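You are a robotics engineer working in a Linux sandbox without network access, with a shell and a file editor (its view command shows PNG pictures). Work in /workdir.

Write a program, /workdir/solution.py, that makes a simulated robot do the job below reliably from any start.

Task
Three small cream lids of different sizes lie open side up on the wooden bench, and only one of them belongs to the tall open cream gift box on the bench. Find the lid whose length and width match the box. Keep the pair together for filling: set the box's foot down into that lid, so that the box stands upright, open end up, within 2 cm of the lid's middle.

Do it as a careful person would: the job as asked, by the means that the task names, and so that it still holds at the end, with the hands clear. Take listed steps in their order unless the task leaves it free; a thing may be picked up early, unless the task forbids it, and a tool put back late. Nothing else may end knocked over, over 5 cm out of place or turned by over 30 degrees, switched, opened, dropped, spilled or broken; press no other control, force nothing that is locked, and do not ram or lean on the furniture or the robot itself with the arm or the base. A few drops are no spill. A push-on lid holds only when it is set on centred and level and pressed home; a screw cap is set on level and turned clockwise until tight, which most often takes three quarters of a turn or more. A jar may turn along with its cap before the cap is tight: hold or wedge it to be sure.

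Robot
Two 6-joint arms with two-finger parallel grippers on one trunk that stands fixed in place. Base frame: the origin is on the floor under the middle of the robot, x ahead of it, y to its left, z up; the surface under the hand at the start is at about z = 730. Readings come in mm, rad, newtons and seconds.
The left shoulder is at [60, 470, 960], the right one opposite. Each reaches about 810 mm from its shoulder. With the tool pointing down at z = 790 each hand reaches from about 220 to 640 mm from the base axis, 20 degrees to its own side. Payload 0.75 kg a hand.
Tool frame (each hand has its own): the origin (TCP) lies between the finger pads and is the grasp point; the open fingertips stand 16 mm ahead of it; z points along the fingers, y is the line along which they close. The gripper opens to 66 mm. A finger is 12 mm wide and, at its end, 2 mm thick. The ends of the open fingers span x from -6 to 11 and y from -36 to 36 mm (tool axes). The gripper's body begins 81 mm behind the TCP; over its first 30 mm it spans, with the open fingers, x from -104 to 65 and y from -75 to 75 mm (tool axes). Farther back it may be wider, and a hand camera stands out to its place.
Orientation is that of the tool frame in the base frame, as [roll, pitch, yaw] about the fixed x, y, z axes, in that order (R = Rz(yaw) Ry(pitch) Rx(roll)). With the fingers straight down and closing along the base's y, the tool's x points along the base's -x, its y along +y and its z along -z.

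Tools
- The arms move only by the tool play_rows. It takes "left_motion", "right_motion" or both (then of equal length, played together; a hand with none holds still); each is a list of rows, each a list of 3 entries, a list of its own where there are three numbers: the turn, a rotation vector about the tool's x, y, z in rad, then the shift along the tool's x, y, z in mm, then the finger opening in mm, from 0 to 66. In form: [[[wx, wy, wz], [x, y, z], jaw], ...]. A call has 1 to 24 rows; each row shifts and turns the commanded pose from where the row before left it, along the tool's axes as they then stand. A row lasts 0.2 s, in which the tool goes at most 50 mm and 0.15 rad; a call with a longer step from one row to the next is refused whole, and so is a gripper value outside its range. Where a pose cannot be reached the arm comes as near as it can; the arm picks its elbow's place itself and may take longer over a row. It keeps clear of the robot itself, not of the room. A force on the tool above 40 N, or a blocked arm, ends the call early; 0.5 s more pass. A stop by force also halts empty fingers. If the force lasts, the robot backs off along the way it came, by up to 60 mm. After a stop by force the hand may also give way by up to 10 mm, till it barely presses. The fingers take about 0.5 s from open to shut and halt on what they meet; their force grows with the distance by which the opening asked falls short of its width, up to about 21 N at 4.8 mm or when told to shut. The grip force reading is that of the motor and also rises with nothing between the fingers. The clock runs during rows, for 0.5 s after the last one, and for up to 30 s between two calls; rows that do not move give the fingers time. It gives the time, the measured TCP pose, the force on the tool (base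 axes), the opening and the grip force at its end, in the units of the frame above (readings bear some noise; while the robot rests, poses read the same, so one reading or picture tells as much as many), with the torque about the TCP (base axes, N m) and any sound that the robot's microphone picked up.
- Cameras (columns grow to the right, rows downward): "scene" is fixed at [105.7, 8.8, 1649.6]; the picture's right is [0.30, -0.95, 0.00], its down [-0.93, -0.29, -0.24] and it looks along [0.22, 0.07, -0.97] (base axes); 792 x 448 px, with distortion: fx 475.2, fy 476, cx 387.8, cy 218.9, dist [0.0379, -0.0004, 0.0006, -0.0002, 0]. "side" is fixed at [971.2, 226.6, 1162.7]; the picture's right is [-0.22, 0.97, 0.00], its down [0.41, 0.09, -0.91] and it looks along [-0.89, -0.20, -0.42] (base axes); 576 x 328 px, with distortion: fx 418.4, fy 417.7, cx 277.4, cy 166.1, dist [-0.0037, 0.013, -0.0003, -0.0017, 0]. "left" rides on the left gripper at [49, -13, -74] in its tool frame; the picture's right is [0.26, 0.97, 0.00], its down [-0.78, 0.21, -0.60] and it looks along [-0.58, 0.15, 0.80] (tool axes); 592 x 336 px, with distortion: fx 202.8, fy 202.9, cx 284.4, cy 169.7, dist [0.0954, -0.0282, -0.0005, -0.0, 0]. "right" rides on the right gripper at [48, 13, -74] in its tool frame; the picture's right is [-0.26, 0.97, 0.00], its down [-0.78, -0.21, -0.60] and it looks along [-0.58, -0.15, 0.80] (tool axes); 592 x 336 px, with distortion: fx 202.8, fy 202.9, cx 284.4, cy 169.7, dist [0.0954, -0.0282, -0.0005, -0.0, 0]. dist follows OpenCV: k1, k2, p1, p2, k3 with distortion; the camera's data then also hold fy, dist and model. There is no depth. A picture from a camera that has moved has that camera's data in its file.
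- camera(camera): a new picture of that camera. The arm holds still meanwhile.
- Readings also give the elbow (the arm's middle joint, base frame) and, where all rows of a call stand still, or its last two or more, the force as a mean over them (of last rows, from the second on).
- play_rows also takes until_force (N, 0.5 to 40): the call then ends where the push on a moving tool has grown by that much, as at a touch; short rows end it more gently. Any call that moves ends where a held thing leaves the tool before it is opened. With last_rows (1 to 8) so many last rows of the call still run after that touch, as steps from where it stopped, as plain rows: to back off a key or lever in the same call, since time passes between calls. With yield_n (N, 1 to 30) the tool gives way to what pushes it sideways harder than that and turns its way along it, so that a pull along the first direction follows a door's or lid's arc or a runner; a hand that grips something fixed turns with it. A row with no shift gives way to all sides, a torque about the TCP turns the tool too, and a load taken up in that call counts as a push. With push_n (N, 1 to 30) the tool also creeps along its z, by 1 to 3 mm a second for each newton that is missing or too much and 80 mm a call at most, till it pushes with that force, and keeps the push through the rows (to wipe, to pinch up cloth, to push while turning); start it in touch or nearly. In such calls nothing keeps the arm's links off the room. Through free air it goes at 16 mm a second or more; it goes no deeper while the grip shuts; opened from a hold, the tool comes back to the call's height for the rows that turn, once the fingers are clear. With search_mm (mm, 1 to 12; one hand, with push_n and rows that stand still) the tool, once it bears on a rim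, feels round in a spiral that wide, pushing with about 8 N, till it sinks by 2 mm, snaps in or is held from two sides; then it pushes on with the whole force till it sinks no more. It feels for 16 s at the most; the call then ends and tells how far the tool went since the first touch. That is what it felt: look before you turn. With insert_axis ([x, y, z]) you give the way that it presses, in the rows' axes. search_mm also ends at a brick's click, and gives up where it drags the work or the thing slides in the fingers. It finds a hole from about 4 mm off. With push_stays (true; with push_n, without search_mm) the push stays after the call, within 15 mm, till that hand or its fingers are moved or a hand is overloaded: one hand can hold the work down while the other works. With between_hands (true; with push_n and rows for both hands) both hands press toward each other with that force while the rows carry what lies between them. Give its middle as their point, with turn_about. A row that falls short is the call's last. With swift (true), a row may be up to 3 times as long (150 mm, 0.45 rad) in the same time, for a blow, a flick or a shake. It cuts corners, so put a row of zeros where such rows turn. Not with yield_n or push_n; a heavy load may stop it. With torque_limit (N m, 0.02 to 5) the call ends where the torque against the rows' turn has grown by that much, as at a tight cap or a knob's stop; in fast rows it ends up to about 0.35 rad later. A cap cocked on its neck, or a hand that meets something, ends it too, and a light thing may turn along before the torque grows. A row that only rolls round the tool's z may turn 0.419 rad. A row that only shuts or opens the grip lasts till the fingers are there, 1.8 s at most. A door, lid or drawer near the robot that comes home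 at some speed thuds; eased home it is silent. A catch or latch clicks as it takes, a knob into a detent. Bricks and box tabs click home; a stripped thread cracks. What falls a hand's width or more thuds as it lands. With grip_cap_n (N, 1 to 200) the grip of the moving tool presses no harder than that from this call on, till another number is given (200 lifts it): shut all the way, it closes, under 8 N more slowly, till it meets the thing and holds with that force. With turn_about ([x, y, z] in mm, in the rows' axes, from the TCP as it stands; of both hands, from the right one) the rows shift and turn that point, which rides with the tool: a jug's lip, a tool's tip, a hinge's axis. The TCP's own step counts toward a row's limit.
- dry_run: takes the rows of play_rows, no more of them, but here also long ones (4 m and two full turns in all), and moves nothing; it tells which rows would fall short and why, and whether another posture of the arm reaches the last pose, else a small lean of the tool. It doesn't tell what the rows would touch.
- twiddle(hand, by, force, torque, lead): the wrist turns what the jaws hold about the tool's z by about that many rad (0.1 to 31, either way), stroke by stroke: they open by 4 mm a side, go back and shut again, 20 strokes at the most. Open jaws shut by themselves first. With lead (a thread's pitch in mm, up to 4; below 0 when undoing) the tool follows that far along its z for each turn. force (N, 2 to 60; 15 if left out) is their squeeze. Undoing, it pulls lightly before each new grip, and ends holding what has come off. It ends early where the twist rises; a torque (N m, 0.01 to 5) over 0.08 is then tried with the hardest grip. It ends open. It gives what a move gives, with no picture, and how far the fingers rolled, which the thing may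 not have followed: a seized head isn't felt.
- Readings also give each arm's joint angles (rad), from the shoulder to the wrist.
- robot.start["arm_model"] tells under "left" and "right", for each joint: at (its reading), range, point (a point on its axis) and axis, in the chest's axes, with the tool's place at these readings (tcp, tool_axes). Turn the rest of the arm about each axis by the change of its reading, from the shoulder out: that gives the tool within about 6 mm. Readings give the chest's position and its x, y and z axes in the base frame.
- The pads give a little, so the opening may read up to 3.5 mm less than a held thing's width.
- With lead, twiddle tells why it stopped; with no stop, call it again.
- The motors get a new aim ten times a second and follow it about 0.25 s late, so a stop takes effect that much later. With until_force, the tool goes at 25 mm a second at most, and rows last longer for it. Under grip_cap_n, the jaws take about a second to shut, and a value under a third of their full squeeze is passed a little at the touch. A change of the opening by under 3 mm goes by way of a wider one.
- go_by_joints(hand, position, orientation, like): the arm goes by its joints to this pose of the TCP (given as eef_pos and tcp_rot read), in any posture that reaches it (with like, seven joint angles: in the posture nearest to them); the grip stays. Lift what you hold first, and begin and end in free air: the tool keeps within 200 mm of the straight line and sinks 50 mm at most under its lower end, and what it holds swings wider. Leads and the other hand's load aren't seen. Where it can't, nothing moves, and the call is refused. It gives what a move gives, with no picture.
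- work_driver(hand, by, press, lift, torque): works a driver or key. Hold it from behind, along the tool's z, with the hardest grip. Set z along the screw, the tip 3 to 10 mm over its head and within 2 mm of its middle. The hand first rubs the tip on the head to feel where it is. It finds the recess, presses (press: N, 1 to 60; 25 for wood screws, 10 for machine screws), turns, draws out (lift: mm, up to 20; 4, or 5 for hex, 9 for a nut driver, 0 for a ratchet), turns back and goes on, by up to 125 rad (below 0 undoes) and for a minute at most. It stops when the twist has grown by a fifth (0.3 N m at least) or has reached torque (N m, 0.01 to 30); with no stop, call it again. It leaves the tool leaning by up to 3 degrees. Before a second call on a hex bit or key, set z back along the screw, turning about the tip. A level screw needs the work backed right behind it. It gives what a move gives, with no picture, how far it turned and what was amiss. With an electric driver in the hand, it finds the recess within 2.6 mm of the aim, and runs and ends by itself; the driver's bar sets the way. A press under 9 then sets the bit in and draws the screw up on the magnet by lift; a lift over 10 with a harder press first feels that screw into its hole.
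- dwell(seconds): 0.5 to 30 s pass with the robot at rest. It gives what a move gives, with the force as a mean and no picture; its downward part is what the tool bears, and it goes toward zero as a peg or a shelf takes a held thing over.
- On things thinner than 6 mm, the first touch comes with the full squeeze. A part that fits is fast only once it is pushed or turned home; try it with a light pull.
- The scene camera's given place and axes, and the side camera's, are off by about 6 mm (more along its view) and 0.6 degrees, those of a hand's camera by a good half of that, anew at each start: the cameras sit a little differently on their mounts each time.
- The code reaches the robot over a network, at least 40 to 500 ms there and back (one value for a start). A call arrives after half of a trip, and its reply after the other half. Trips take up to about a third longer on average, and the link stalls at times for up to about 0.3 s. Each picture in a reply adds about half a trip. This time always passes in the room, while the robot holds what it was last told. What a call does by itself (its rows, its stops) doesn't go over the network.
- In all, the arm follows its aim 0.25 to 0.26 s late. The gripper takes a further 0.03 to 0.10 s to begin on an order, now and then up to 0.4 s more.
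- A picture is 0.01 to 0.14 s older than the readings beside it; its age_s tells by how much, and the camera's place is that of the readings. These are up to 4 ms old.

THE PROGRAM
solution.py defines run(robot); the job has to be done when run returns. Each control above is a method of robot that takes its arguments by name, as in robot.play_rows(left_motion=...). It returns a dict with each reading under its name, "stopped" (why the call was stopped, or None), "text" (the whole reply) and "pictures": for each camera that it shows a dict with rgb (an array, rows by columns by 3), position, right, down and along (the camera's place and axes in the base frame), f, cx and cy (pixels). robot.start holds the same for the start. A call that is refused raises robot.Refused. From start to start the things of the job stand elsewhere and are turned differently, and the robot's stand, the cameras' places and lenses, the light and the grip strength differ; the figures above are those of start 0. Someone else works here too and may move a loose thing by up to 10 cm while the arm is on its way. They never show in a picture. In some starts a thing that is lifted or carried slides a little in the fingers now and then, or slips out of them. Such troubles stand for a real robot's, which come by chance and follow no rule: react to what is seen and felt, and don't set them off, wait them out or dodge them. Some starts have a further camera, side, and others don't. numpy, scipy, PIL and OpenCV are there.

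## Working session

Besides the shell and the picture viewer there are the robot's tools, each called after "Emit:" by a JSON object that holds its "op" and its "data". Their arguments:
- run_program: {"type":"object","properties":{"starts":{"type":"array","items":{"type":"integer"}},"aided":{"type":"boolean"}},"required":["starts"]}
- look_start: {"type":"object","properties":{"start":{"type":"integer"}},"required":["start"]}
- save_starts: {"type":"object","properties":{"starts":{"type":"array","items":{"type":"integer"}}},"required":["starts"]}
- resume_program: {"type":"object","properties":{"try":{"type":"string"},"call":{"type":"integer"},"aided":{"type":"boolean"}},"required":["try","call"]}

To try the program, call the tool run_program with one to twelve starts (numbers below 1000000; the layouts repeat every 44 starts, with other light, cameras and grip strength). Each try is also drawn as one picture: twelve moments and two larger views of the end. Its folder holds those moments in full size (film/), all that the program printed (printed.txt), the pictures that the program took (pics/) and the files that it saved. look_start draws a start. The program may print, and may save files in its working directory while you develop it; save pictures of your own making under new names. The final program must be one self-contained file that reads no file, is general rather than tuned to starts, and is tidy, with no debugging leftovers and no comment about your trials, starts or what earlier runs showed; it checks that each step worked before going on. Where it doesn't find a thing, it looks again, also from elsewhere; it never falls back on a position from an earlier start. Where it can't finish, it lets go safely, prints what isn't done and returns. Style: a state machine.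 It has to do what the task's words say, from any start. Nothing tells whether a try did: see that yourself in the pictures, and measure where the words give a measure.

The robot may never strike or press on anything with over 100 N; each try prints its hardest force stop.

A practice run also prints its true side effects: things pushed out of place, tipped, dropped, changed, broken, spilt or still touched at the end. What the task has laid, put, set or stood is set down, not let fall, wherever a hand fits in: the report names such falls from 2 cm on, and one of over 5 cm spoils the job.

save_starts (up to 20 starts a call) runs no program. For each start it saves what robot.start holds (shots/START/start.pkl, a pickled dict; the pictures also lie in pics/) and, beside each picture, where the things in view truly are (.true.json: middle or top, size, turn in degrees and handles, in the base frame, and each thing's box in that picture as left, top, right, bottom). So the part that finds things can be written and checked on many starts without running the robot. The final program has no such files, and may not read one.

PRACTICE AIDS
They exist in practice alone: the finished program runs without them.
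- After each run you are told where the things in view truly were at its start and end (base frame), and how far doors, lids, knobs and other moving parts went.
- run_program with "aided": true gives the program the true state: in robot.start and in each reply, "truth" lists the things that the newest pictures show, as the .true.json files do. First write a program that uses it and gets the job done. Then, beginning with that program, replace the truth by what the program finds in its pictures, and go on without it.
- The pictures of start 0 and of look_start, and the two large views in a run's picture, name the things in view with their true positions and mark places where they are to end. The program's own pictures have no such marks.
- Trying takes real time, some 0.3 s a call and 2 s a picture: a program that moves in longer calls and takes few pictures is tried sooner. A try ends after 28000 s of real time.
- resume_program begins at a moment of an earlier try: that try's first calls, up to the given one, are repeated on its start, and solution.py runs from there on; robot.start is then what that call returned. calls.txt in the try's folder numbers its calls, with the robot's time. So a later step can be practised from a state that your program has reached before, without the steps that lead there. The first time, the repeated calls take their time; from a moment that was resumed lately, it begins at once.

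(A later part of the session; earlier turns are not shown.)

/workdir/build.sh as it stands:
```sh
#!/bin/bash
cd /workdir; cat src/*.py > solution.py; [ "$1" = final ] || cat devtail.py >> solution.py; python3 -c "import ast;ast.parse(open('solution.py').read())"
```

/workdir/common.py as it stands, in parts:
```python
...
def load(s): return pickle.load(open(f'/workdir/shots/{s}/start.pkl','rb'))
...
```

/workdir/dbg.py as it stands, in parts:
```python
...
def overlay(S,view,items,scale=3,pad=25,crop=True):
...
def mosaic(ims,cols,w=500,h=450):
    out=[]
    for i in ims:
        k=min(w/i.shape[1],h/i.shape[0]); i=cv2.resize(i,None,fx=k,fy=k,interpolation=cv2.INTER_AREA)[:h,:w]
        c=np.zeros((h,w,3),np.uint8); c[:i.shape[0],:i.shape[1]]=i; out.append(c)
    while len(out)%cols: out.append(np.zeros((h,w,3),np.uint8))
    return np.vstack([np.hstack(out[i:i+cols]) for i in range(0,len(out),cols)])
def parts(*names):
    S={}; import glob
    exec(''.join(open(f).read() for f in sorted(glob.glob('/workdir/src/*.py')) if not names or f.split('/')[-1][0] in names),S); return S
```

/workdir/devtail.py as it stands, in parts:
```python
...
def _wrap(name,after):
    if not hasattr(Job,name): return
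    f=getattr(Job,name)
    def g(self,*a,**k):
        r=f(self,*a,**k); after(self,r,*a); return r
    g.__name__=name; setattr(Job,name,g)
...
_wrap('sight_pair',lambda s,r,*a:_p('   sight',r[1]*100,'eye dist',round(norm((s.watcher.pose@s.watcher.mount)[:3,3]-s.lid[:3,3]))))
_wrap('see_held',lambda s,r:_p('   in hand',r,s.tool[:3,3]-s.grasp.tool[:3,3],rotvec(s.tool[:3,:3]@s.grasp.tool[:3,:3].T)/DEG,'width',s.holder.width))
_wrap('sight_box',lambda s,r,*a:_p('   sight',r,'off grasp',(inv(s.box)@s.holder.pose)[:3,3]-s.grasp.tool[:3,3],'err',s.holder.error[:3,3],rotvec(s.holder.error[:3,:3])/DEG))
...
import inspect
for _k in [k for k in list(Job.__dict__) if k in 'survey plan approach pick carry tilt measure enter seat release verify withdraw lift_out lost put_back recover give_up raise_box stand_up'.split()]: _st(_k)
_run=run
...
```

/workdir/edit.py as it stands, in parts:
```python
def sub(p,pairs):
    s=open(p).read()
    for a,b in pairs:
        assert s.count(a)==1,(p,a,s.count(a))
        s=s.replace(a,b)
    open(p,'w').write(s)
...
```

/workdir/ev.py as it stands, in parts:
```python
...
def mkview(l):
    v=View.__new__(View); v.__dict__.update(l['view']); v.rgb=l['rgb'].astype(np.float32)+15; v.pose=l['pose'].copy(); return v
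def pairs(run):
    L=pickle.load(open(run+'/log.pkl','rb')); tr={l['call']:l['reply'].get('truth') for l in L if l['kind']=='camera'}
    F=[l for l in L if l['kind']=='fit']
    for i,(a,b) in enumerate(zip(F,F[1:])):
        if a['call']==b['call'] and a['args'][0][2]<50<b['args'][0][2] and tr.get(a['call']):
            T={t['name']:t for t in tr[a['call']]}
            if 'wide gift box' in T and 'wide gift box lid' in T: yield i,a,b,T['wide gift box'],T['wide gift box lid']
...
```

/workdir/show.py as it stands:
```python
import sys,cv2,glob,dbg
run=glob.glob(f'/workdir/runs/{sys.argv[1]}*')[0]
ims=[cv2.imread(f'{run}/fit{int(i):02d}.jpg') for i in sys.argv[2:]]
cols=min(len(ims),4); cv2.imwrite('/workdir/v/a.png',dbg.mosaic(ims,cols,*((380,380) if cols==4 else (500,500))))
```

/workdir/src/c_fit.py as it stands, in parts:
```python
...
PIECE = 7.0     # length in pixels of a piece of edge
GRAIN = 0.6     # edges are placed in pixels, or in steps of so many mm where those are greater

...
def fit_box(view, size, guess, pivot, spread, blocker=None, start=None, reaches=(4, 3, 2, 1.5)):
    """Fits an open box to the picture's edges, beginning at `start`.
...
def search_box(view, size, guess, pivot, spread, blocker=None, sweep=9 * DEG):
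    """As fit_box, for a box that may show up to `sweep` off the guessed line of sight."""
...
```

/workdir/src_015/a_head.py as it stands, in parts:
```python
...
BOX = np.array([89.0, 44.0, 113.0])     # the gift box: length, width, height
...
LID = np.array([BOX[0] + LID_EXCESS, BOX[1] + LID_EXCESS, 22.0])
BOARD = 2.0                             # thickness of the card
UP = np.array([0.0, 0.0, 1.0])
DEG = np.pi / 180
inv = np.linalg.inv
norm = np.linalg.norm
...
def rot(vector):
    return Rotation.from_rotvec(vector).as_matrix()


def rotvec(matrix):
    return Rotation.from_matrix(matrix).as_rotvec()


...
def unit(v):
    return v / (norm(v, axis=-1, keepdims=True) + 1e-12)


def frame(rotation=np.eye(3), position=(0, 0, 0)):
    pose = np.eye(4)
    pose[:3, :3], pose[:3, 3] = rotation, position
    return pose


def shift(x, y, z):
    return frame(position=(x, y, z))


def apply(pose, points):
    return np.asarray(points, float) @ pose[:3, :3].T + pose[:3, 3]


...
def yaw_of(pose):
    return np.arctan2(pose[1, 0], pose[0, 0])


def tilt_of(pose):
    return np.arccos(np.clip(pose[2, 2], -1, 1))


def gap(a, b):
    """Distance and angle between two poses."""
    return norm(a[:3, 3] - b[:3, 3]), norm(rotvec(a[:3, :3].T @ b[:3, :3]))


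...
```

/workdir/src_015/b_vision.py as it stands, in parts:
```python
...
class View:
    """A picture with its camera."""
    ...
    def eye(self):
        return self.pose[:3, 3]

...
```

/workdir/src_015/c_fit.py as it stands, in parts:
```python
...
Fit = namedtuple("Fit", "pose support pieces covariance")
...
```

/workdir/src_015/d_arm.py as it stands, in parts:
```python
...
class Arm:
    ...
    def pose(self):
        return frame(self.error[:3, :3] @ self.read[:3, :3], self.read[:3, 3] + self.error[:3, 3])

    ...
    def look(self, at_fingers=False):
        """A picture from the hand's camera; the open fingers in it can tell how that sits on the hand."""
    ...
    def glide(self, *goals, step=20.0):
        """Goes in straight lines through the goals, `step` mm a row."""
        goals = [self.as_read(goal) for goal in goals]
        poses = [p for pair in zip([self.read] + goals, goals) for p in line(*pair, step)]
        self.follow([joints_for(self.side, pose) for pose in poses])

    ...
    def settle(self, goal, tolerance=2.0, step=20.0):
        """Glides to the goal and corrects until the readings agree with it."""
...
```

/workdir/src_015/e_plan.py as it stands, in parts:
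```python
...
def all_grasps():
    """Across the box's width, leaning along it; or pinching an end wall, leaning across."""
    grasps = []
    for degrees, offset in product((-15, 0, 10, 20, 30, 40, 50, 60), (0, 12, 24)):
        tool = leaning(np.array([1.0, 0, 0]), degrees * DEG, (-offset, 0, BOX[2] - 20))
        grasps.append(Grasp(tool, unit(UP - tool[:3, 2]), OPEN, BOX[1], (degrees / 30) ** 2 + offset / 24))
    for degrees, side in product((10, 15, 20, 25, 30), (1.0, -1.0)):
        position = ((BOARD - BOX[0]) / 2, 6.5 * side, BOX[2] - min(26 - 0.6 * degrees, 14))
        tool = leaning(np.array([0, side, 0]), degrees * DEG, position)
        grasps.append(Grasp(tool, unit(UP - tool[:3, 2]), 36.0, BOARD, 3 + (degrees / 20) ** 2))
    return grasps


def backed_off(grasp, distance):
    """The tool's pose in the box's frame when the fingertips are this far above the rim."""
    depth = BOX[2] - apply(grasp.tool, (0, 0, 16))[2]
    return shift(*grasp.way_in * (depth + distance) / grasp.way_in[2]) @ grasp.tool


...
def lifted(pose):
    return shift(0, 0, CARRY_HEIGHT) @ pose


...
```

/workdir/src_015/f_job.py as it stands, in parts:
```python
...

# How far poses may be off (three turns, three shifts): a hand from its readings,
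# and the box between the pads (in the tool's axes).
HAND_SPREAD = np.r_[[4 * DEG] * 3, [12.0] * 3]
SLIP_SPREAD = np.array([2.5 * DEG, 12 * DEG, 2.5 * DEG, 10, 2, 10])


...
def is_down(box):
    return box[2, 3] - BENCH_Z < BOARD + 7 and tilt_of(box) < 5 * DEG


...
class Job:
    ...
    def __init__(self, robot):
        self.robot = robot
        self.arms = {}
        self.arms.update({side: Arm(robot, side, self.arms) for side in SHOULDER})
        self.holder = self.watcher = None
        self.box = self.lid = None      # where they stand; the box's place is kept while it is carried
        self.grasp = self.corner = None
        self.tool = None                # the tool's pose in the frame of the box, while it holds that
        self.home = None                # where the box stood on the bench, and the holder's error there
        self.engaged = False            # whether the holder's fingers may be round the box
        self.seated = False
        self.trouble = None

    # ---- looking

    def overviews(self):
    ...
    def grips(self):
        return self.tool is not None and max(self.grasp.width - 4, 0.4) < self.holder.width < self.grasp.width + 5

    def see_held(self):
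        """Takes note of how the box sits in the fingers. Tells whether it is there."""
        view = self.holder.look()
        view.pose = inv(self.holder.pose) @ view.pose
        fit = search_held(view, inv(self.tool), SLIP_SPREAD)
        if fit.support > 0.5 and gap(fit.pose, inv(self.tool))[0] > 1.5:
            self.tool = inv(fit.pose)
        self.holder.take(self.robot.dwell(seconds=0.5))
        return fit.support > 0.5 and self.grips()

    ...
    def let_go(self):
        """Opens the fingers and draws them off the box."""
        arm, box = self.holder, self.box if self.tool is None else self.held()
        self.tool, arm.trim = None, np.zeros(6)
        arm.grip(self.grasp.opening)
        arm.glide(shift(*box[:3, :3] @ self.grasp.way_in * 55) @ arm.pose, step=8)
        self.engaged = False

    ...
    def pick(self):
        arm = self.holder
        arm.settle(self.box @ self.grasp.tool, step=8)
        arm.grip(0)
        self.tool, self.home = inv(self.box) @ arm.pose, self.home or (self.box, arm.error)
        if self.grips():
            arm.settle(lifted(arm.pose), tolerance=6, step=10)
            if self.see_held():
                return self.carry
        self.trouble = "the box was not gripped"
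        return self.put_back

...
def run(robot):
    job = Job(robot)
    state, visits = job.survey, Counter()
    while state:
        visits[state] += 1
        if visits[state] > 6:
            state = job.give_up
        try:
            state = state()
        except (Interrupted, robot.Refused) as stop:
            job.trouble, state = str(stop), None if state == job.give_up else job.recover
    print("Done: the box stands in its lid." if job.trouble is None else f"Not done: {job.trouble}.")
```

```bash
cd /workdir && python3 - <<'E'
from edit import *
sub('src/c_fit.py',[('GRAIN = 0.6 ','GRAIN = 0.7 ')])
sub('src/e_plan.py',[
('(-offset, 0, BOX[2] - 20))','(-offset, 0, BOX[2] - 32))'),
('''def backed_off(grasp, distance):
    """The tool's pose in the box's frame when the fingertips are this far above the rim."""
    depth = BOX[2] - apply(grasp.tool, (0, 0, 16))[2]
    return shift(*grasp.way_in * (depth + distance) / grasp.way_in[2]) @ grasp.tool
''','''def hold_depth(tool):
    """How far the fingertips reach down over the box's rim."""
    return BOX[2] - apply(tool, (0, 0, 16))[2]


def backed_off(grasp, distance):
    """The tool's pose in the box's frame when the fingertips are this far above the rim."""
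    return shift(*grasp.way_in * (hold_depth(grasp.tool) + distance) / grasp.way_in[2]) @ grasp.tool
''')])
sub('src/f_job.py',[
('''# How far poses may be off (three turns, three shifts): a hand from its readings,
# and the box between the pads (in the tool's axes).
HAND_SPREAD = np.r_[[4 * DEG] * 3, [12.0] * 3]
SLIP_SPREAD = np.array([2.5 * DEG, 12 * DEG, 2.5 * DEG, 10, 2, 10])
''','''# How far poses may be off (three turns, three shifts): a hand from its readings, the box
# as it is gripped, and then as it slides between the pads (in the tool's axes).
HAND_SPREAD = np.r_[[4 * DEG] * 3, [12.0] * 3]
GRIP_SPREAD = np.r_[[2.5 * DEG] * 3, [2.0] * 3]
SLIP_SPREAD = np.array([0.3 * DEG, 12 * DEG, 0.3 * DEG, 10, 0.08, 10])
'''),
('''        self.trouble = None

    # ---- looking''','''        self.trouble = None
        self.visits = Counter()

    # ---- looking'''),
('def see_held(self):','def see_held(self, spread=SLIP_SPREAD):'),
('''inv(self.tool), SLIP_SPREAD)
        if fit.support > 0.5 and gap(fit.pose, inv(self.tool))[0] > 1.5:''','''inv(self.tool), spread)
        if fit.support > 0.5 and (spread is GRIP_SPREAD or gap(fit.pose, inv(self.tool))[0] > 1.5):'''),
('''        arm.glide(shift(*box[:3, :3] @ self.grasp.way_in * 55) @ arm.pose, step=8)
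''','''        way_out = backed_off(self.grasp, 20)[:3, 3] - self.grasp.tool[:3, 3]
        arm.glide(shift(*box[:3, :3] @ way_out) @ arm.pose, step=8)
'''),
('''        if self.grips():
            arm.settle(lifted(arm.pose), tolerance=6, step=10)
            if self.see_held():
                return self.carry
        self.trouble = "the box was not gripped"
''','''        if self.see_held(GRIP_SPREAD):
            arm.settle(lifted(arm.pose), tolerance=6, step=10)
            if self.see_held() and hold_depth(self.tool) > (15 if self.visits[self.pick] < 3 else 8):
                return self.carry
        self.trouble = "the box was not gripped firmly"
'''),
('''        view = self.holder.look()
        fit = search_box(view, BOX, self.box, apply(self.box, BOX[2] * UP), HAND_SPREAD / 2, sweep=5 * DEG)
        if fit.support > 0.5 and not is_down(fit.pose):
            self.trouble = "the box did not stay upright in the lid"
            return self.survey
        return self.verify
''','''        return self.inspect

    def inspect(self):
        """The watcher must see the lid round the box's foot."""
        view = self.watcher.look()
        box = search_box(view, BOX, shift(0, 0, BOARD) @ self.lid, view.eye, HAND_SPREAD / 2, (self.lid, LID))
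        lid = fit_box(view, LID, box.pose @ shift(0, 0, -BOARD), box.pose[:3, 3], GRIP_SPREAD / 2,
                      (box.pose, BOX - 4))
        return self.verify
'''),
('''    state, visits = job.survey, Counter()
    while state:
        visits[state] += 1
        if visits[state] > 6:''','''    state = job.survey
    while state:
        job.visits[state] += 1
        if job.visits[state] > 6:''')])
sub('devtail.py',[("release verify withdraw","release inspect verify withdraw"),("_wrap('see_held',lambda s,r:","_wrap('see_held',lambda s,r,*a:")])
E
./build.sh; cat t_plan.py | head -30; python3 t_plan.py 2>&1 | tail -34 | cut -c1-150
```

```text
import time; from common import *; from dbg import *
S=parts('a','b','c','d','e'); globals().update(S)
np.set_printoptions(precision=2,suppress=True,linewidth=150)
for s in range(32):
    T={t['name']:t for t in truth(s)}; b,l=T['wide gift box'],T['wide gift box lid']; st=load(s)
    t=time.time()
    cost,side,g,start,end=plan_transfer(on_bench(*b['centre'][:2],b['yaw']*DEG),on_bench(*l['centre'][:2],l['yaw']*DEG))
    if side is None: print(s,'none'); continue
    o='left' if side=='right' else 'right'
    tool=frame(Rotation.from_euler('xyz',st[o+'_tcp_rot']).as_matrix(),st[o+'_eef_pos']); mount=inv(tool)@View(st['pictures'][o]).pose
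    room,c=best_corner(side,g.tool,end)
    hb=np.concatenate([arm_balls(side,joints_for(side,end@entry_pose(c,*stg)@g.tool)) for stg in ((HOVER,),(ENTRY,))+SEATING])
    q=PARKED; sights=[]; out=''
    for k in range(2):
        r=plan_watch(o,q,mount,end,hb,sights)
        if r is None: out+=' None'; break
        q=r[0]; eye=(tool_pose(o,q)@mount)[:3,3]; sights.append(unit(apply(end,(0,0,45))-eye)); out+=f' {norm(eye-end[:3,3]):.0f}{"o" if r[1]>30 else "s"}'
    if len(sights)==2: out+=f' ang {np.arccos(sights[0]@sights[1])/DEG:.0f}'
    print(s,f'{time.time()-t:.0f}s',side[0],'pinch' if g.width<5 else 'wide',round(np.arccos(-g.tool[2,2])/DEG),round(g.tool[0,3]),'lee',round(leeway(side,[start@g.tool])),round(leeway(side,[end@g.tool])),'cor',round(room),out)
0 2s r wide 30 0 lee 64 45 cor 55  234o 268s ang 46
1 2s l wide 20 0 lee 89 44 cor 36  264o 298s ang 45
2 2s l wide 30 -24 lee 42 33 cor 38  268s 338s ang 58
3 3s l wide 20 0 lee 58 52 cor 48  234o 298s ang 54
4 2s l wide 30 0 lee 51 32 cor 43  234o 302s ang 54
5 1s r pinch 20 -44 lee 45 63 cor 68  268s 388s ang 58
6 2s r pinch 30 -44 lee 41 50 cor 57  268s 298s ang 50
7 1s r pinch 30 -44 lee 29 61 cor 75  268s 338s ang 50
8 2s r pinch 30 -44 lee 73 44 cor 27  268s 338s ang 66
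9 2s r pinch 30 -44 lee 52 38 cor 31  298s 434o ang 53
10 2s l wide 30 -12 lee 22 23 cor 21  298s 268s ang 42
11 1s r pinch 30 -44 lee 47 39 cor 55  264o 298s ang 37
12 2s l wide 20 0 lee 62 47 cor 61  264o 294o ang 37
13 2s r wide 30 -24 lee 61 46 cor 47  264o 334o ang 37
14 1s r wide 30 0 lee 66 41 cor 55  298s 384s ang 62
15 2s r pinch 20 -44 lee 53 52 cor 65  234o 298s ang 46
16 1s r wide 40 -24 lee 88 18 cor 28  264o 298s ang 29
17 1s r pinch 20 -44 lee 55 59 cor 73  268s 338s ang 58
18 2s r pinch 30 -44 lee 43 90 cor 59  234o 298s ang 46
19 2s r wide 40 0 lee 29 49 cor 47  234o 338s ang 46
20 2s r pinch 30 -44 lee 53 72 cor 57  234o 338s ang 46
21 1s r wide 20 0 lee 37 51 cor 55  334o 334o ang 37
22 1s r wide 30 -24 lee 86 37 cor 40  234o 298s ang 54
23 2s r pinch 30 -44 lee 72 18 cor 27  264o 298s ang 37
24 2s l wide 30 0 lee 34 33 cor 33  298s 268s ang 34
25 2s l pinch 30 -44 lee 88 22 cor 30  264o 242s ang 46
26 2s l wide 10 0 lee 70 64 cor 76  268s 338s ang 50
27 2s l wide 30 -24 lee 54 43 cor 51  234o 234o ang 28
28 2s r wide 10 0 lee 42 80 cor 67  268s 338s ang 50
29 1s r pinch 30 -44 lee 59 47 cor 52  298s 298s ang 42
30 3s l wide 30 0 lee 31 35 cor 38  234o 298s ang 37
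31 2s r pinch 30 -44 lee 51 49 cor 54  264o 242s ang 32
```

Emit:
{"op": "run_program", "data": {"starts": [19], "aided": true}}

```text
start 19: the program ran to its end; ended at 123 s after 53 calls; force stops 0; side effects: none; picture: runs/018_start19/film.png
truly, at the start (base frame, mm): wide gift box middle [332.0, 69.0, 786.0], turned -45.0 degrees; wide gift box lid middle [534.0, -80.0, 741.0], turned -165.0 degrees; maroon gift box lid middle [398.0, -97.0, 736.0], turned -45.0 degrees; slim gift box lid middle [285.0, 200.0, 741.0], turned -45.0 degrees; front right blank near short wall middle [418.0, 198.0, 731.0], turned to 0.0 degrees (shut 0.0, open 90.0); front left blank near short wall middle [303.0, 312.0, 731.0], turned to 0.0 degrees (shut 0.0, open 90.0); box blank middle [467.0, 240.0, 731.0], turned -49.0 degrees; front right blank left long wall middle [427.0, 286.0, 731.0], turned to 0.0 degrees (shut 0.0, open 90.0); front right blank right long wall middle [506.0, 195.0, 731.0], turned to 0.0 degrees (shut 0.0, open 90.0); front left blank right long wall middle [391.0, 320.0, 731.0], turned to 0.0 degrees (shut 0.0, open 90.0); box blank middle [346.0, 361.0, 731.0], turned -42.0 degrees; taped tray middle [569.0, 124.0, 739.0], turned -41.0 degrees; front right blank far short wall middle [516.0, 283.0, 731.0], turned to 0.0 degrees (shut 0.0, open 90.0); front left blank left long wall middle [302.0, 401.0, 731.0], turned to 0.0 degrees (shut 0.0, open 90.0)
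truly, at the end (base frame, mm): wide gift box middle [540.0, -79.0, 788.0], turned -162.0 degrees; wide gift box lid middle [540.0, -79.0, 741.0], turned -163.0 degrees; front left blank left long wall middle [302.0, 401.0, 731.0], turned to 0.0 degrees (shut 0.0, open 90.0); batch card middle [198.0, 467.0, 731.0], turned -45.0 degrees; bone folder middle [293.0, 555.0, 733.0], turned -37.0 degrees; box blank middle [346.0, 361.0, 731.0], turned -42.0 degrees; front left blank far short wall middle [390.0, 409.0, 731.0], turned to 0.0 degrees (shut 0.0, open 90.0); front left blank near short wall middle [303.0, 312.0, 731.0], turned to 0.0 degrees (shut 0.0, open 90.0); top bench blank near short wall middle [458.0, 469.0, 735.0], turned to -0.0 degrees (shut 0.0, open 90.0); middle bench blank near short wall middle [456.0, 470.0, 733.0], turned to 0.0 degrees (shut 0.0, open 90.0); front left blank right long wall middle [391.0, 320.0, 731.0], turned to 0.0 degrees (shut 0.0, open 90.0); ink pad middle [134.0, 615.0, 738.0], turned -45.0 degrees; top bench blank left long wall middle [458.0, 557.0, 735.0], turned to -0.0 degrees (shut 0.0, open 90.0); banded bundle of 20 blanks middle [410.0, 651.0, 750.0], turned -43.0 degrees; box blank middle [502.0, 516.0, 735.0], turned -43.0 degrees; front right blank left long wall middle [427.0, 286.0, 731.0], turned to 0.0 degrees (shut 0.0, open 90.0)
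truly, parts that move: front right blank near short wall turns from 0 (shut) to 90 (open) degrees: 0 at the start, 0 to 0 on the way, 0 at the end; front left blank near short wall turns from 0 (shut) to 90 (open) degrees: 0 at the start, 0 to 0 on the way, 0 at the end; front right blank left long wall turns from 0 (shut) to 90 (open) degrees: 0 at the start, 0 to 0 on the way, 0 at the end; front right blank right long wall turns from 0 (shut) to 90 (open) degrees: 0 at the start, 0 to 0 on the way, 0 at the end; front left blank right long wall turns from 0 (shut) to 90 (open) degrees: 0 at the start, 0 to 0 on the way, 0 at the end; front right blank far short wall turns from 0 (shut) to 90 (open) degrees: 0 at the start, 0 to 0 on the way, 0 at the end; front left blank left long wall turns from 0 (shut) to 90 (open) degrees: 0 at the start, 0 to 0 on the way, 0 at the end; front left blank far short wall turns from 0 (shut) to 90 (open) degrees: 0 at the start, 0 to 0 on the way, 0 at the end
Done: the box stands in its lid.
survey plan approach pick carry tilt measure enter seat release inspect verify
```

```bash
cd /workdir && cat runs/018_start19/out.txt | cut -c1-150 | grep -v "sight True"; python3 show.py 018 4 5 6 13 15 16 
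```

```text
   cameras ['scene', 'right', 'left', 'side']
STATE survey call 0 
   truth@3 box [332  69 786] -45 t0 f0; box lid [534 -80 741] -165 t0 f0;
STATE plan call 3 
   plan right width 44.0 lean 40 [ 0.  0. 81.] box [330.4  69.3] 135 lid [532.6 -77.2] 15
STATE approach call 3 
   fit#0 box sup 0.99 n 37 d [ -0.2 -12.3 -11.7] [-3.9 -0.5  2.2]
   fit#1 box sup 0.96 n 59 d [ 0.6  0.  -0.6] [ 0.3 -0.  -0. ]
   fit#2 box sup 0.91 n 59 d [-0.8 -0.2 -0.2] [-0.1  0.2  0.2]
   fit#3 box sup 0.97 n 35 d [-0.7 -0.2  0.9] [-0.  0. -0.]
STATE pick call 14 
   truth@17 box [335  71 787] -46 t0 f0; box lid [534 -80 741] -165 t0 f0;
   fit#4 box sup 0.96 n 34 d [ 0.1 -2.8  0.1] [-0.2 -0.3 -0.8]
   in hand True [0.4 2.2 1.6] [ 0.1  0.4 -1. ] width 42.8
   truth@20 box [334  71 839] -46 t0 f52; box lid [534 -80 741] -165 t0 f0;
   fit#5 box sup 0.96 n 32 d [-0.1 -0.1  0. ] [ 0.1 -0.1  0. ]
   in hand True [0.4 2.2 1.6] [ 0.1  0.4 -1. ] width 42.8
STATE carry call 21 
   truth@24 box [516 -75 832] -164 t1 f44; box lid [534 -80 741] -165 t0 f0;
   fit#6 box sup 0.94 n 33 d [ 0.1 -0.   0. ] [-0.  0. -0.]
   in hand True [0.4 2.2 1.6] [ 0.1  0.4 -1. ] width 42.8
STATE tilt call 25 
STATE measure call 27 
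   truth@30 box [531 -86 850] -166 t22 f52; box lid [534 -80 741] -165 t0 f0;
   fit#7 box sup 0.95 n 35 d [0.1 0.  0. ] [-0.  0. -0.]
   in hand True [0.4 2.2 1.6] [ 0.1  0.4 -1. ] width 42.8
   fit#8 lid sup 0.91 n 41 d [ -5.8   4.1 -13.2] [ 2.2 -2.4 -2. ]
   fit#9 box sup 0.73 n 39 d [ 0.3 13.1  2.3] [ 0.2  0.7 -5.8]
   sight [-23.7 -92.9 -28.3] eye dist 238
   truth@35 box [531 -86 849] -166 t22 f51; box lid [534 -80 741] -165 t0 f0;
   fit#10 box sup 0.92 n 35 d [ 0.1 -0.   0. ] [-0.  0. -0.]
   in hand True [0.4 2.2 1.6] [ 0.1  0.4 -1. ] width 42.8
   fit#11 lid sup 0.93 n 26 d [ -2.5 -11.4  13.2] [-1.3 -0.4 -0.9]
   fit#12 box sup 0.85 n 36 d [-8.3 -9.6 -0.6] [ 0.7 -0.3  3.5]
   sight [ 54.2 -66.2 -51.8] eye dist 339
   triangulate miss 1.1 angle 51
   measure enter call 37 inset [15.4 10.1] depth -25.3 rpy [20.2 11.2 -1.9] ERR [ 4.2 -4.8 -3.5]
STATE enter call 37 
   lead_to True call 38 inset [11.1 11.9] depth -9.3 rpy [19.3 11.   0.2] 
   truth@39 box [535 -83 833] -164 t21 f35; box lid [534 -80 741] -165 t0 f0;
   fit#13 box sup 0.95 n 33 d [ 0.2 -0.1  0. ] [ 0.  0. -0.]
   in hand True [0.4 2.2 1.6] [ 0.1  0.4 -1. ] width 42.8
   lead_to True call 41 inset [11.3  8.8] depth 7.5 rpy [19.1 11.  -0. ] 
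STATE seat call 41 
   truth@45 box [540 -79 788] -162 t0 f2; box lid [540 -79 741] -163 t0 f0;
   fit#14 box sup 0.99 n 33 d [ 0.4 -0.1 -0.3] [-0.   0.4 -0.1]
   in hand True [0.4 2.2 1.6] [ 0.1  0.4 -1. ] width 42.8
   seat release call 46 inset [-14.   -9.1] depth 16.6 rpy [ 0.4 -0.9  0.1] 
STATE release call 46 
STATE inspect call 48 
   fit#15 box sup 0.69 n 32 d [-10.1   6.   -0.4] [ 0.2 -0.5  2.1]
   fit#16 lid sup 0.87 n 19 d [-0.5  0.1 -0.7] [-0.2  0.4  0.2]
STATE verify call 49 
```

View /workdir/v/a.png

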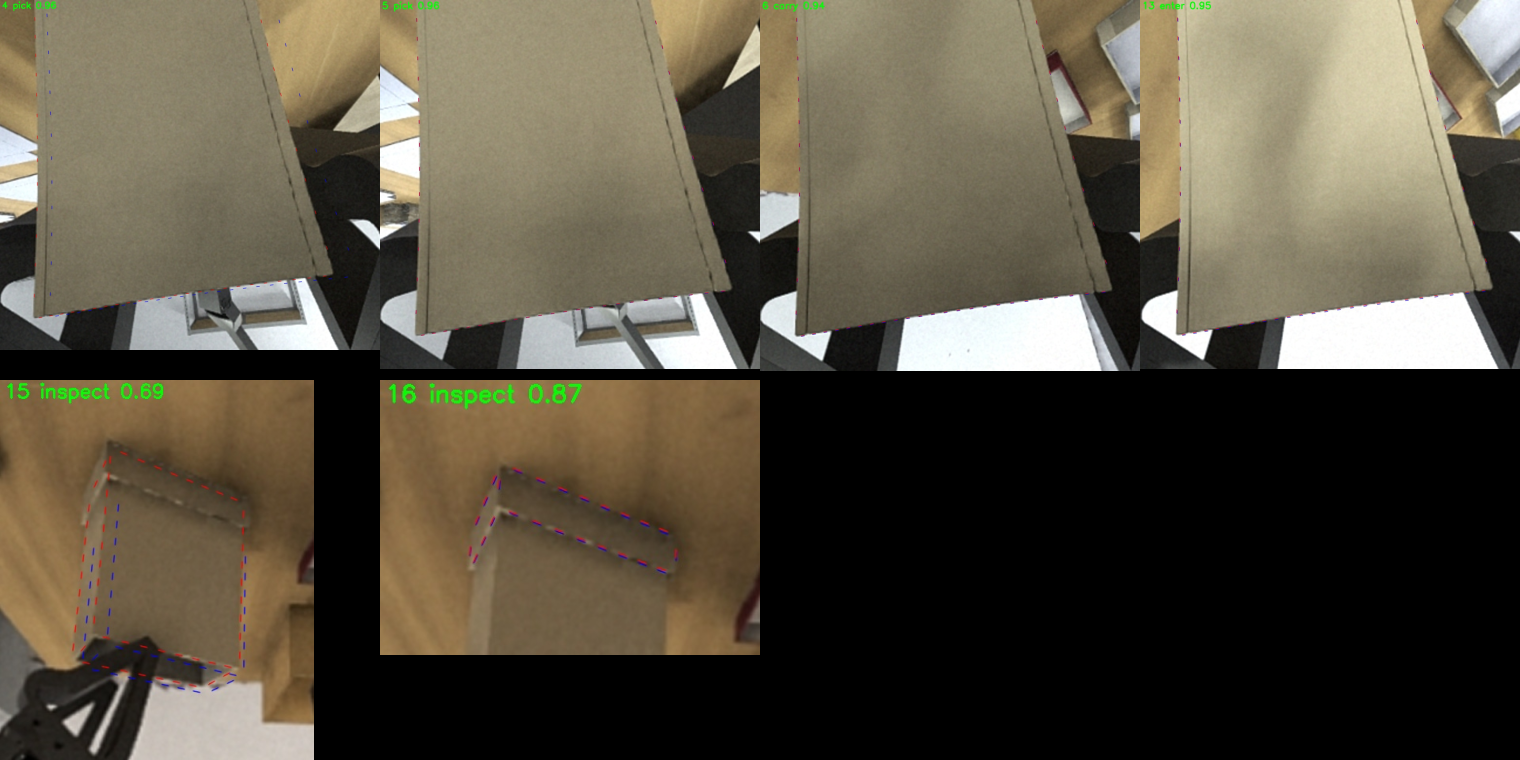

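```bash
cd /workdir && python3 show.py 018 8 9 11 12; cat ev.py; python3 ev.py 018 | cut -c1-200
```

```text
# re-fit logged watcher pictures with the current code and compare with truth
import pickle, dbg, sys, glob, numpy as np
S=dbg.parts(); globals().update(S)
np.set_printoptions(precision=1,suppress=True,linewidth=200)
def mkview(l):
    v=View.__new__(View); v.__dict__.update(l['view']); v.rgb=l['rgb'].astype(np.float32)+15; v.pose=l['pose'].copy(); return v
def pairs(run):
    L=pickle.load(open(run+'/log.pkl','rb')); tr={l['call']:l['reply'].get('truth') for l in L if l['kind']=='camera'}
    F=[l for l in L if l['kind']=='fit']
    for i,(a,b) in enumerate(zip(F,F[1:])):
        if a['call']==b['call'] and a['args'][0][2]<50<b['args'][0][2] and tr.get(a['call']):
            T={t['name']:t for t in tr[a['call']]}
            if 'wide gift box' in T and 'wide gift box lid' in T: yield i,a,b,T['wide gift box'],T['wide gift box lid']
if __name__=='__main__':
  for run in sorted(sum([glob.glob(f'runs/{a}*') for a in sys.argv[1:]],[])):
    print(run)
    for i,a,b,tb,tl in pairs(run):
        lid=b['args'][4][0]; box=b['fit'][0]
        est=apply(box,(0,0,56.5))-apply(lid,(0,0,11)); true=np.array(tb['centre'])-tl['centre']
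        eye=b['pose'][:3,3]; s=unit(apply(lid,(0,0,40))-eye); e=est-true
        dy=((yaw_of(box)-yaw_of(lid))/DEG-(tb['yaw']-tl['yaw'])+90)%180-90
        print(f"  #{i} {b['state'][:6]:6} sup {a['fit'][1]:.2f}/{a['fit'][2]:.0f} {b['fit'][1]:.2f}/{b['fit'][2]:.0f} err",e,f'along {e@s:.1f} tilt {tilt_of(box)/DEG:.1f}/{tb["tilt"]} dyaw {dy:.1f} foot {tb["foot_top_z"][0]-730:.0f} lid',tl['centre'],tl['tilt'], 'eye %s'%apply(inv(lid),eye).round() if i<8 else '')
runs/018_start19
  #8 measur sup 0.91/41 0.73/39 err [7.  8.9 1.2] along -9.7 tilt 22.7/22 dyaw -4.4 foot 52 lid [534.0, -80.0, 741.0] 0 
  #11 measur sup 0.93/26 0.85/36 err [-0.1 -0.4  0.1] along 0.2 tilt 23.0/22 dyaw -0.9 foot 51 lid [534.0, -80.0, 741.0] 0 
```

View /workdir/v/a.png

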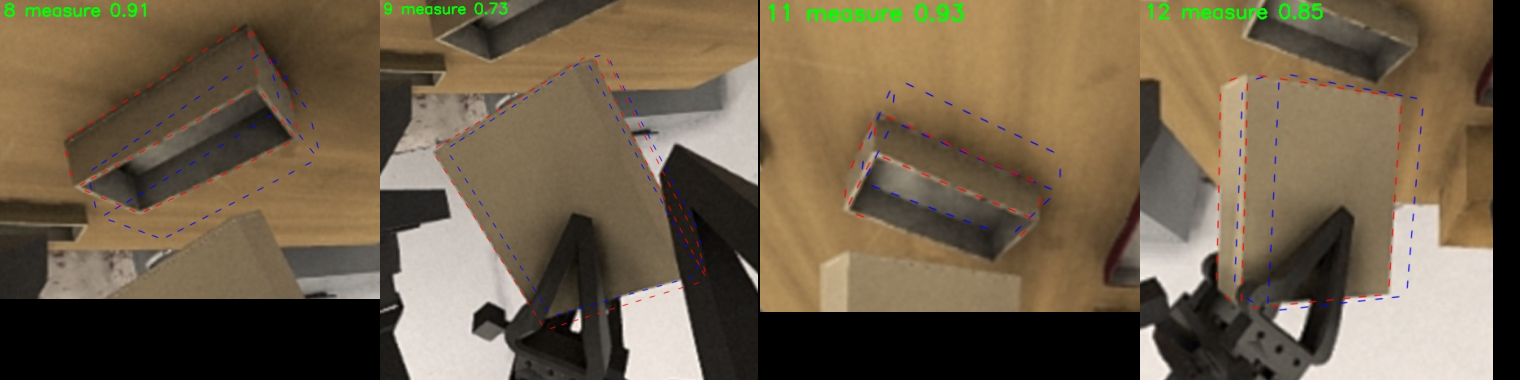

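```bash
cd /workdir && cat > t_pair.py <<'E'
# offline: fuse the logged watcher views of each measure state
import pickle,sys,glob,numpy as np,dbg
from multiprocessing import Pool
from ev import mkview,pairs
S=dbg.parts(); globals().update(S)
np.set_printoptions(precision=1,suppress=True,linewidth=200)
def groups(run):
    G=[]; last=-9
    for i,a,b,tb,tl in pairs(run):
        if b['state']!='measure': continue
        if i-last>4: G.append([])
        G[-1].append((i,a,b,tb,tl)); last=i
    return [(run,g) for g in G if len(g)>=2 and g[0][2]['fit'][1]>0.55]
def prep(c):
    run,g=c; (i,a1,b1,_,_),(_,a2,b2,tb,tl)=g[:2]
    F1,F2=b1['fit'][0],b2['args'][1]; raw=inv(F1)@b1['args'][1]; out=[]
    for b,F in((b1,F1),(b2,F2)):
        H=F@raw; v=mkview(b); v.pose=inv(H)@v.pose; lid=inv(H)@b['args'][4][0]
        out.append((v,lid,search_box(v,BOX,np.eye(4),apply(inv(H),b['args'][2]),HAND_SPREAD,(lid,LID))))
    s1=unit(F1[:3,3]-b1['pose'][:3,3]); s2=unit(F2[:3,3]-b2['pose'][:3,3])
    w=[(np.eye(3)-.98*np.outer(s,s),p) for s,p in((s1,F2[:3,3]),(s2,b2['fit'][0][:3,3]))]
    old=frame(b2['fit'][0][:3,:3],np.linalg.solve(sum(x for x,_ in w),sum(x@p for x,p in w)))
    return run[5:]+f' #{i}',out,F2@raw,b2['args'][4][0],tb,tl,old
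def err(box,lid,tb,tl):
    e=apply(box,(0,0,56.5))-apply(lid,(0,0,11))-(np.array(tb['centre'])-tl['centre'])
    return np.r_[e,((yaw_of(box)-yaw_of(lid))/DEG-(tb['yaw']-tl['yaw'])+90)%180-90,tilt_of(box)/DEG-tb['tilt']]
if __name__=='__main__':
    C=[c for r in sorted(sum([glob.glob(f'runs/{a}*') for a in sys.argv[1:]],[])) for c in groups(r)]
    with Pool(4) as P: R=P.map(prep,C)
    pickle.dump([(n,[(v.__dict__,l,tuple(f)) for v,l,f in o],*r) for n,o,*r in R],open('v/pairs.pkl','wb')); print(len(R))
E
sed -i 's/^    return run\[5:\]+f/    out=[(type("V",(),{"__dict__":None}) and v.__dict__,l,tuple(f)) for v,l,f in out]\n    return run[5:]+f/; s/pickle.dump(\[(n,\[(v.__dict__,l,tuple(f)) for v,l,f in o\],\*r) for n,o,\*r in R\]/pickle.dump(R/' t_pair.py && time python3 t_pair.py 011 012 013 015 016 017 018
cat > t_fuse.py <<'E'
from t_pair import *
def mk(d): v=View.__new__(View); v.__dict__.update(d); return v
def reconcile(seen,A=1.2,T=3.0,CR=0.7,CT=0.5,CS=3.0):
    spread=np.r_[[A*DEG]*3,[T]*3]
    def refits(pose): return [fit_box(v,BOX,pose,pose[:3,3],spread,(lid,LID),reaches=(6,4,3,2,1.5)) for v,lid,_ in seen]
    def fuse(fits):
        W=[];X=[]
        for f,(v,_,_) in zip(fits,seen):
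            s=np.r_[0,0,0,unit(v.eye)]
            W.append(inv(f.covariance+np.diag(np.r_[[CR*DEG]*3,[CT]*3]**2)+CS**2*np.outer(s,s))); X.append(np.r_[rotvec(f.pose[:3,:3]),f.pose[:3,3]])
        x=np.linalg.solve(sum(W),sum(w@y for w,y in zip(W,X)))
        return frame(rot(x[:3]),x[3:]),sum((y-x)@w@(y-x) for w,y in zip(W,X))
    best=None
    for _,_,seed in seen:
        fits=refits(seed.pose); pose,chi=fuse(fits); fits=refits(pose); pose,chi=fuse(fits)
        score=sum(f.support*np.sqrt(f.pieces) for f in fits)-0.05*chi
        if best is None or score>best[0]: best=(score,pose,chi,[f.support for f in fits])
    return best[1:]
def one(r):
    n,o,H,lid,tb,tl,old=r; seen=[(mk(d),l,Fit(*f)) for d,l,f in o]
    pose,chi,sup=reconcile(seen,*P)
    return n,err(old,lid,tb,tl),err(H@pose,lid,tb,tl),chi,sup,[err(H@f.pose,lid,tb,tl) for _,_,f in seen]
P=[float(a) for a in sys.argv[1:]]
with Pool(4) as Q: R=Q.map(one,pickle.load(open('v/pairs.pkl','rb')))
for n,a,b,chi,sup,own in R:
    if max(norm(a[:3]),norm(b[:3]))>3 or chi>8 or abs(b[3])>2: print(n.ljust(16),a,b,f'chi {chi:.1f}',np.round(np.array(sup)*100),'own',np.array([norm(e[:3]) for e in own]))
for k in(1,2): E=np.array([r[k] for r in R]); print('rms',np.sqrt((E**2).mean(0)).round(2).tolist(),'max',norm(E[:,:3],axis=1).max().round(1))
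E
python3 t_fuse.py
```

```text
43
011_start10 #15  [ 1.5  5.1 -2.8 -1.9  2.5] [ 1.   1.5 -1.  -0.6  0.1] chi 3.6 [81. 55.] own [ 1.  19.5]
011_start5 #15   [ 0.7 -0.7  0.6  0.2 -0.3] [-0.6 -1.1  0.7  0.  -0. ] chi 17.7 [90. 66.] own [2.5 0.7]
011_start5 #24   [ 2.9 -2.1 -1.1  2.6  2.2] [ 0.1 -1.4  0.7  0.4  0.1] chi 6.0 [83. 95.] own [2.5 2.2]
011_start5 #33   [ 1.1 -1.8  0.6  0.5  0.7] [ 0.1 -1.6  1.3  0.1  0.3] chi 9.2 [89. 72.] own [2.9 2.6]
011_start9 #6    [ 0.3  0.3  2.  -0.7 -0.2] [-0.1 -0.3  2.  -0.9  0.3] chi 25.9 [95. 84.] own [3.9 2.3]
011_start9 #15   [-0.1 -1.   2.1  4.7  3.1] [0.6 0.1 3.2 2.3 1.5] chi 50.2 [88. 95.] own [ 4.1 12.8]
011_start9 #24   [ 0.1  5.1  3.7 -4.  -3.8] [-0.5  1.3  3.7 -1.7 -0.7] chi 41.8 [91. 75.] own [4.4 8.6]
012_start7 #7    [ 1.4 -6.7 -3.5 -1.6  5.9] [ 2.7 -4.1 -2.5 -0.7  2.3] chi 8.1 [93. 82.] own [1.8 3.3]
013_start13 #7   [-0.6 -3.1 -1.3 -0.9  1.4] [-0.7 -3.  -1.4 -0.5  1.4] chi 1.1 [80. 90.] own [4.8 4.2]
013_start13 #24  [-1.1  0.2 -0.8  0.2 -0.3] [ 1.4 -5.8 -3.8  0.1  0. ] chi 20.1 [97. 60.] own [ 3.2 10.4]
016_start14 #7   [ 0.6 -2.4  0.1 -0.6  0.4] [ 0.8 -2.9 -0.6 -0.9  0.1] chi 4.7 [86. 84.] own [4.  6.5]
017_start18 #7   [-0.2 -0.1 -3.4  0.2  0.1] [-1.  -2.1 -3.  -0.4  0.7] chi 43.0 [52. 83.] own [10.3  3.6]
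017_start19 #36  [ 4.4 -2.1 -2.1 -1.4 -0.5] [ 4.2 -2.4 -2.2 -1.7 -0.3] chi 6.5 [86. 82.] own [4.9 3.6]
017_start21 #7   [ 1.9 -2.1 -2.3  0.3 -0.6] [ 0.9 -1.  -0.8  1.2 -0.6] chi 7.6 [75. 74.] own [3.7 1.7]
017_start22 #7   [ 0.1 -0.4  0.3 -0.2 -0.2] [-0.5 -2.   0.   0.4 -0.7] chi 15.5 [90. 90.] own [ 2.  11.1]
017_start23 #7   [-0.9  1.4  0.1 -0.3 -0.7] [-0.4  1.3  0.5  0.2 -1.6] chi 21.5 [91. 89.] own [1.8 3.3]
018_start19 #8   [ 4.  -4.7 -3.5 -0.9  1. ] [ 1.  -1.2 -0.6  0.4  0.2] chi 0.5 [70. 97.] own [11.6  1.9]
rms [1.28, 2.14, 1.53, 1.47, 1.46] max 7.7
rms [1.01, 1.71, 1.44, 0.73, 0.76] max 7.1
real	0m31.681s
user	0m57.637s
sys	0m2.531s
```

```bash
cd /workdir && cat > t_fv.py <<'E'
import sys; names=sys.argv[1:]; sys.argv=sys.argv[:1]
exec(open('t_fuse.py').read().split('P=[float')[0]); import cv2
ims=[]
for n,o,H,lid,tb,tl,old in pickle.load(open('v/pairs.pkl','rb')):
    if n.replace(' ','') not in names: continue
    seen=[(mk(d),l,Fit(*f)) for d,l,f in o]; pose,chi,sup=reconcile(seen)
    for v,l,f in seen:
        T=inv(H)@old
        im=dbg.overlay(S,v,[(BOX,T,(l,LID),(255,0,0)),(BOX,f.pose,(l,LID),(0,0,255))],pad=14,scale=4).copy(); cv2.putText(im,f'{n} {f.support:.2f}',(5,22),0,0.8,(0,255,0),2); ims.append(im)
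        print(n,err(H@f.pose,lid,tb,tl),'sight',-unit(H[:3,:3]@v.eye)*100,'sd',np.sqrt(np.diag(f.covariance))*[57,57,57,1,1,1])
cv2.imwrite('v/a.png',dbg.mosaic(ims,4,400,440))
E
python3 t_fv.py 017_start18#7 017_start22#7 017_start19#36 013_start13#24
```

```text
013_start13 #24 [-0.  -2.9 -1.3  0.4  0.4] sight [ 29.1 -90.  -32.5] sd [0.5 0.2 0.3 0.3 0.5 0.1]
013_start13 #24 [-2.7 -7.  -7.1 -7.8  8.8] sight [-32.5 -82.6 -46. ] sd [2.1 0.3 1.8 0.6 1.6 0.6]
017_start18 #7 [-4.3 -2.1 -9.1  0.5  2.6] sight [-29.1 -87.2 -39.5] sd [0.3 0.5 0.1 0.7 0.3 0.3]
017_start18 #7 [ 1.6 -2.7 -1.7  0.6 -0.7] sight [ 42.9 -76.2 -48.6] sd [0.2 0.2 0.2 0.5 0.5 0.7]
017_start19 #36 [ 4.  -2.3 -1.4 -2.1 -0.2] sight [ 51.  -73.8 -44.2] sd [0.2 0.1 0.1 0.1 0.2 0.1]
017_start19 #36 [ 2.6 -1.5 -1.9 -1.3 -0.4] sight [ 80.  -34.4 -49.1] sd [0.2 0.2 0.2 0.4 0.4 0.2]
017_start22 #7 [ 0.4 -1.9  0.  -0.2 -0.5] sight [ -0.9 -95.2 -30.5] sd [0.2 0.1 0.1 0.1 0.2 0.2]
017_start22 #7 [-9.3  2.5  5.6  0.4 -0.5] sight [ 73.6 -42.4 -52.8] sd [1.3 0.6 1.7 0.3 1.3 0.7]
```

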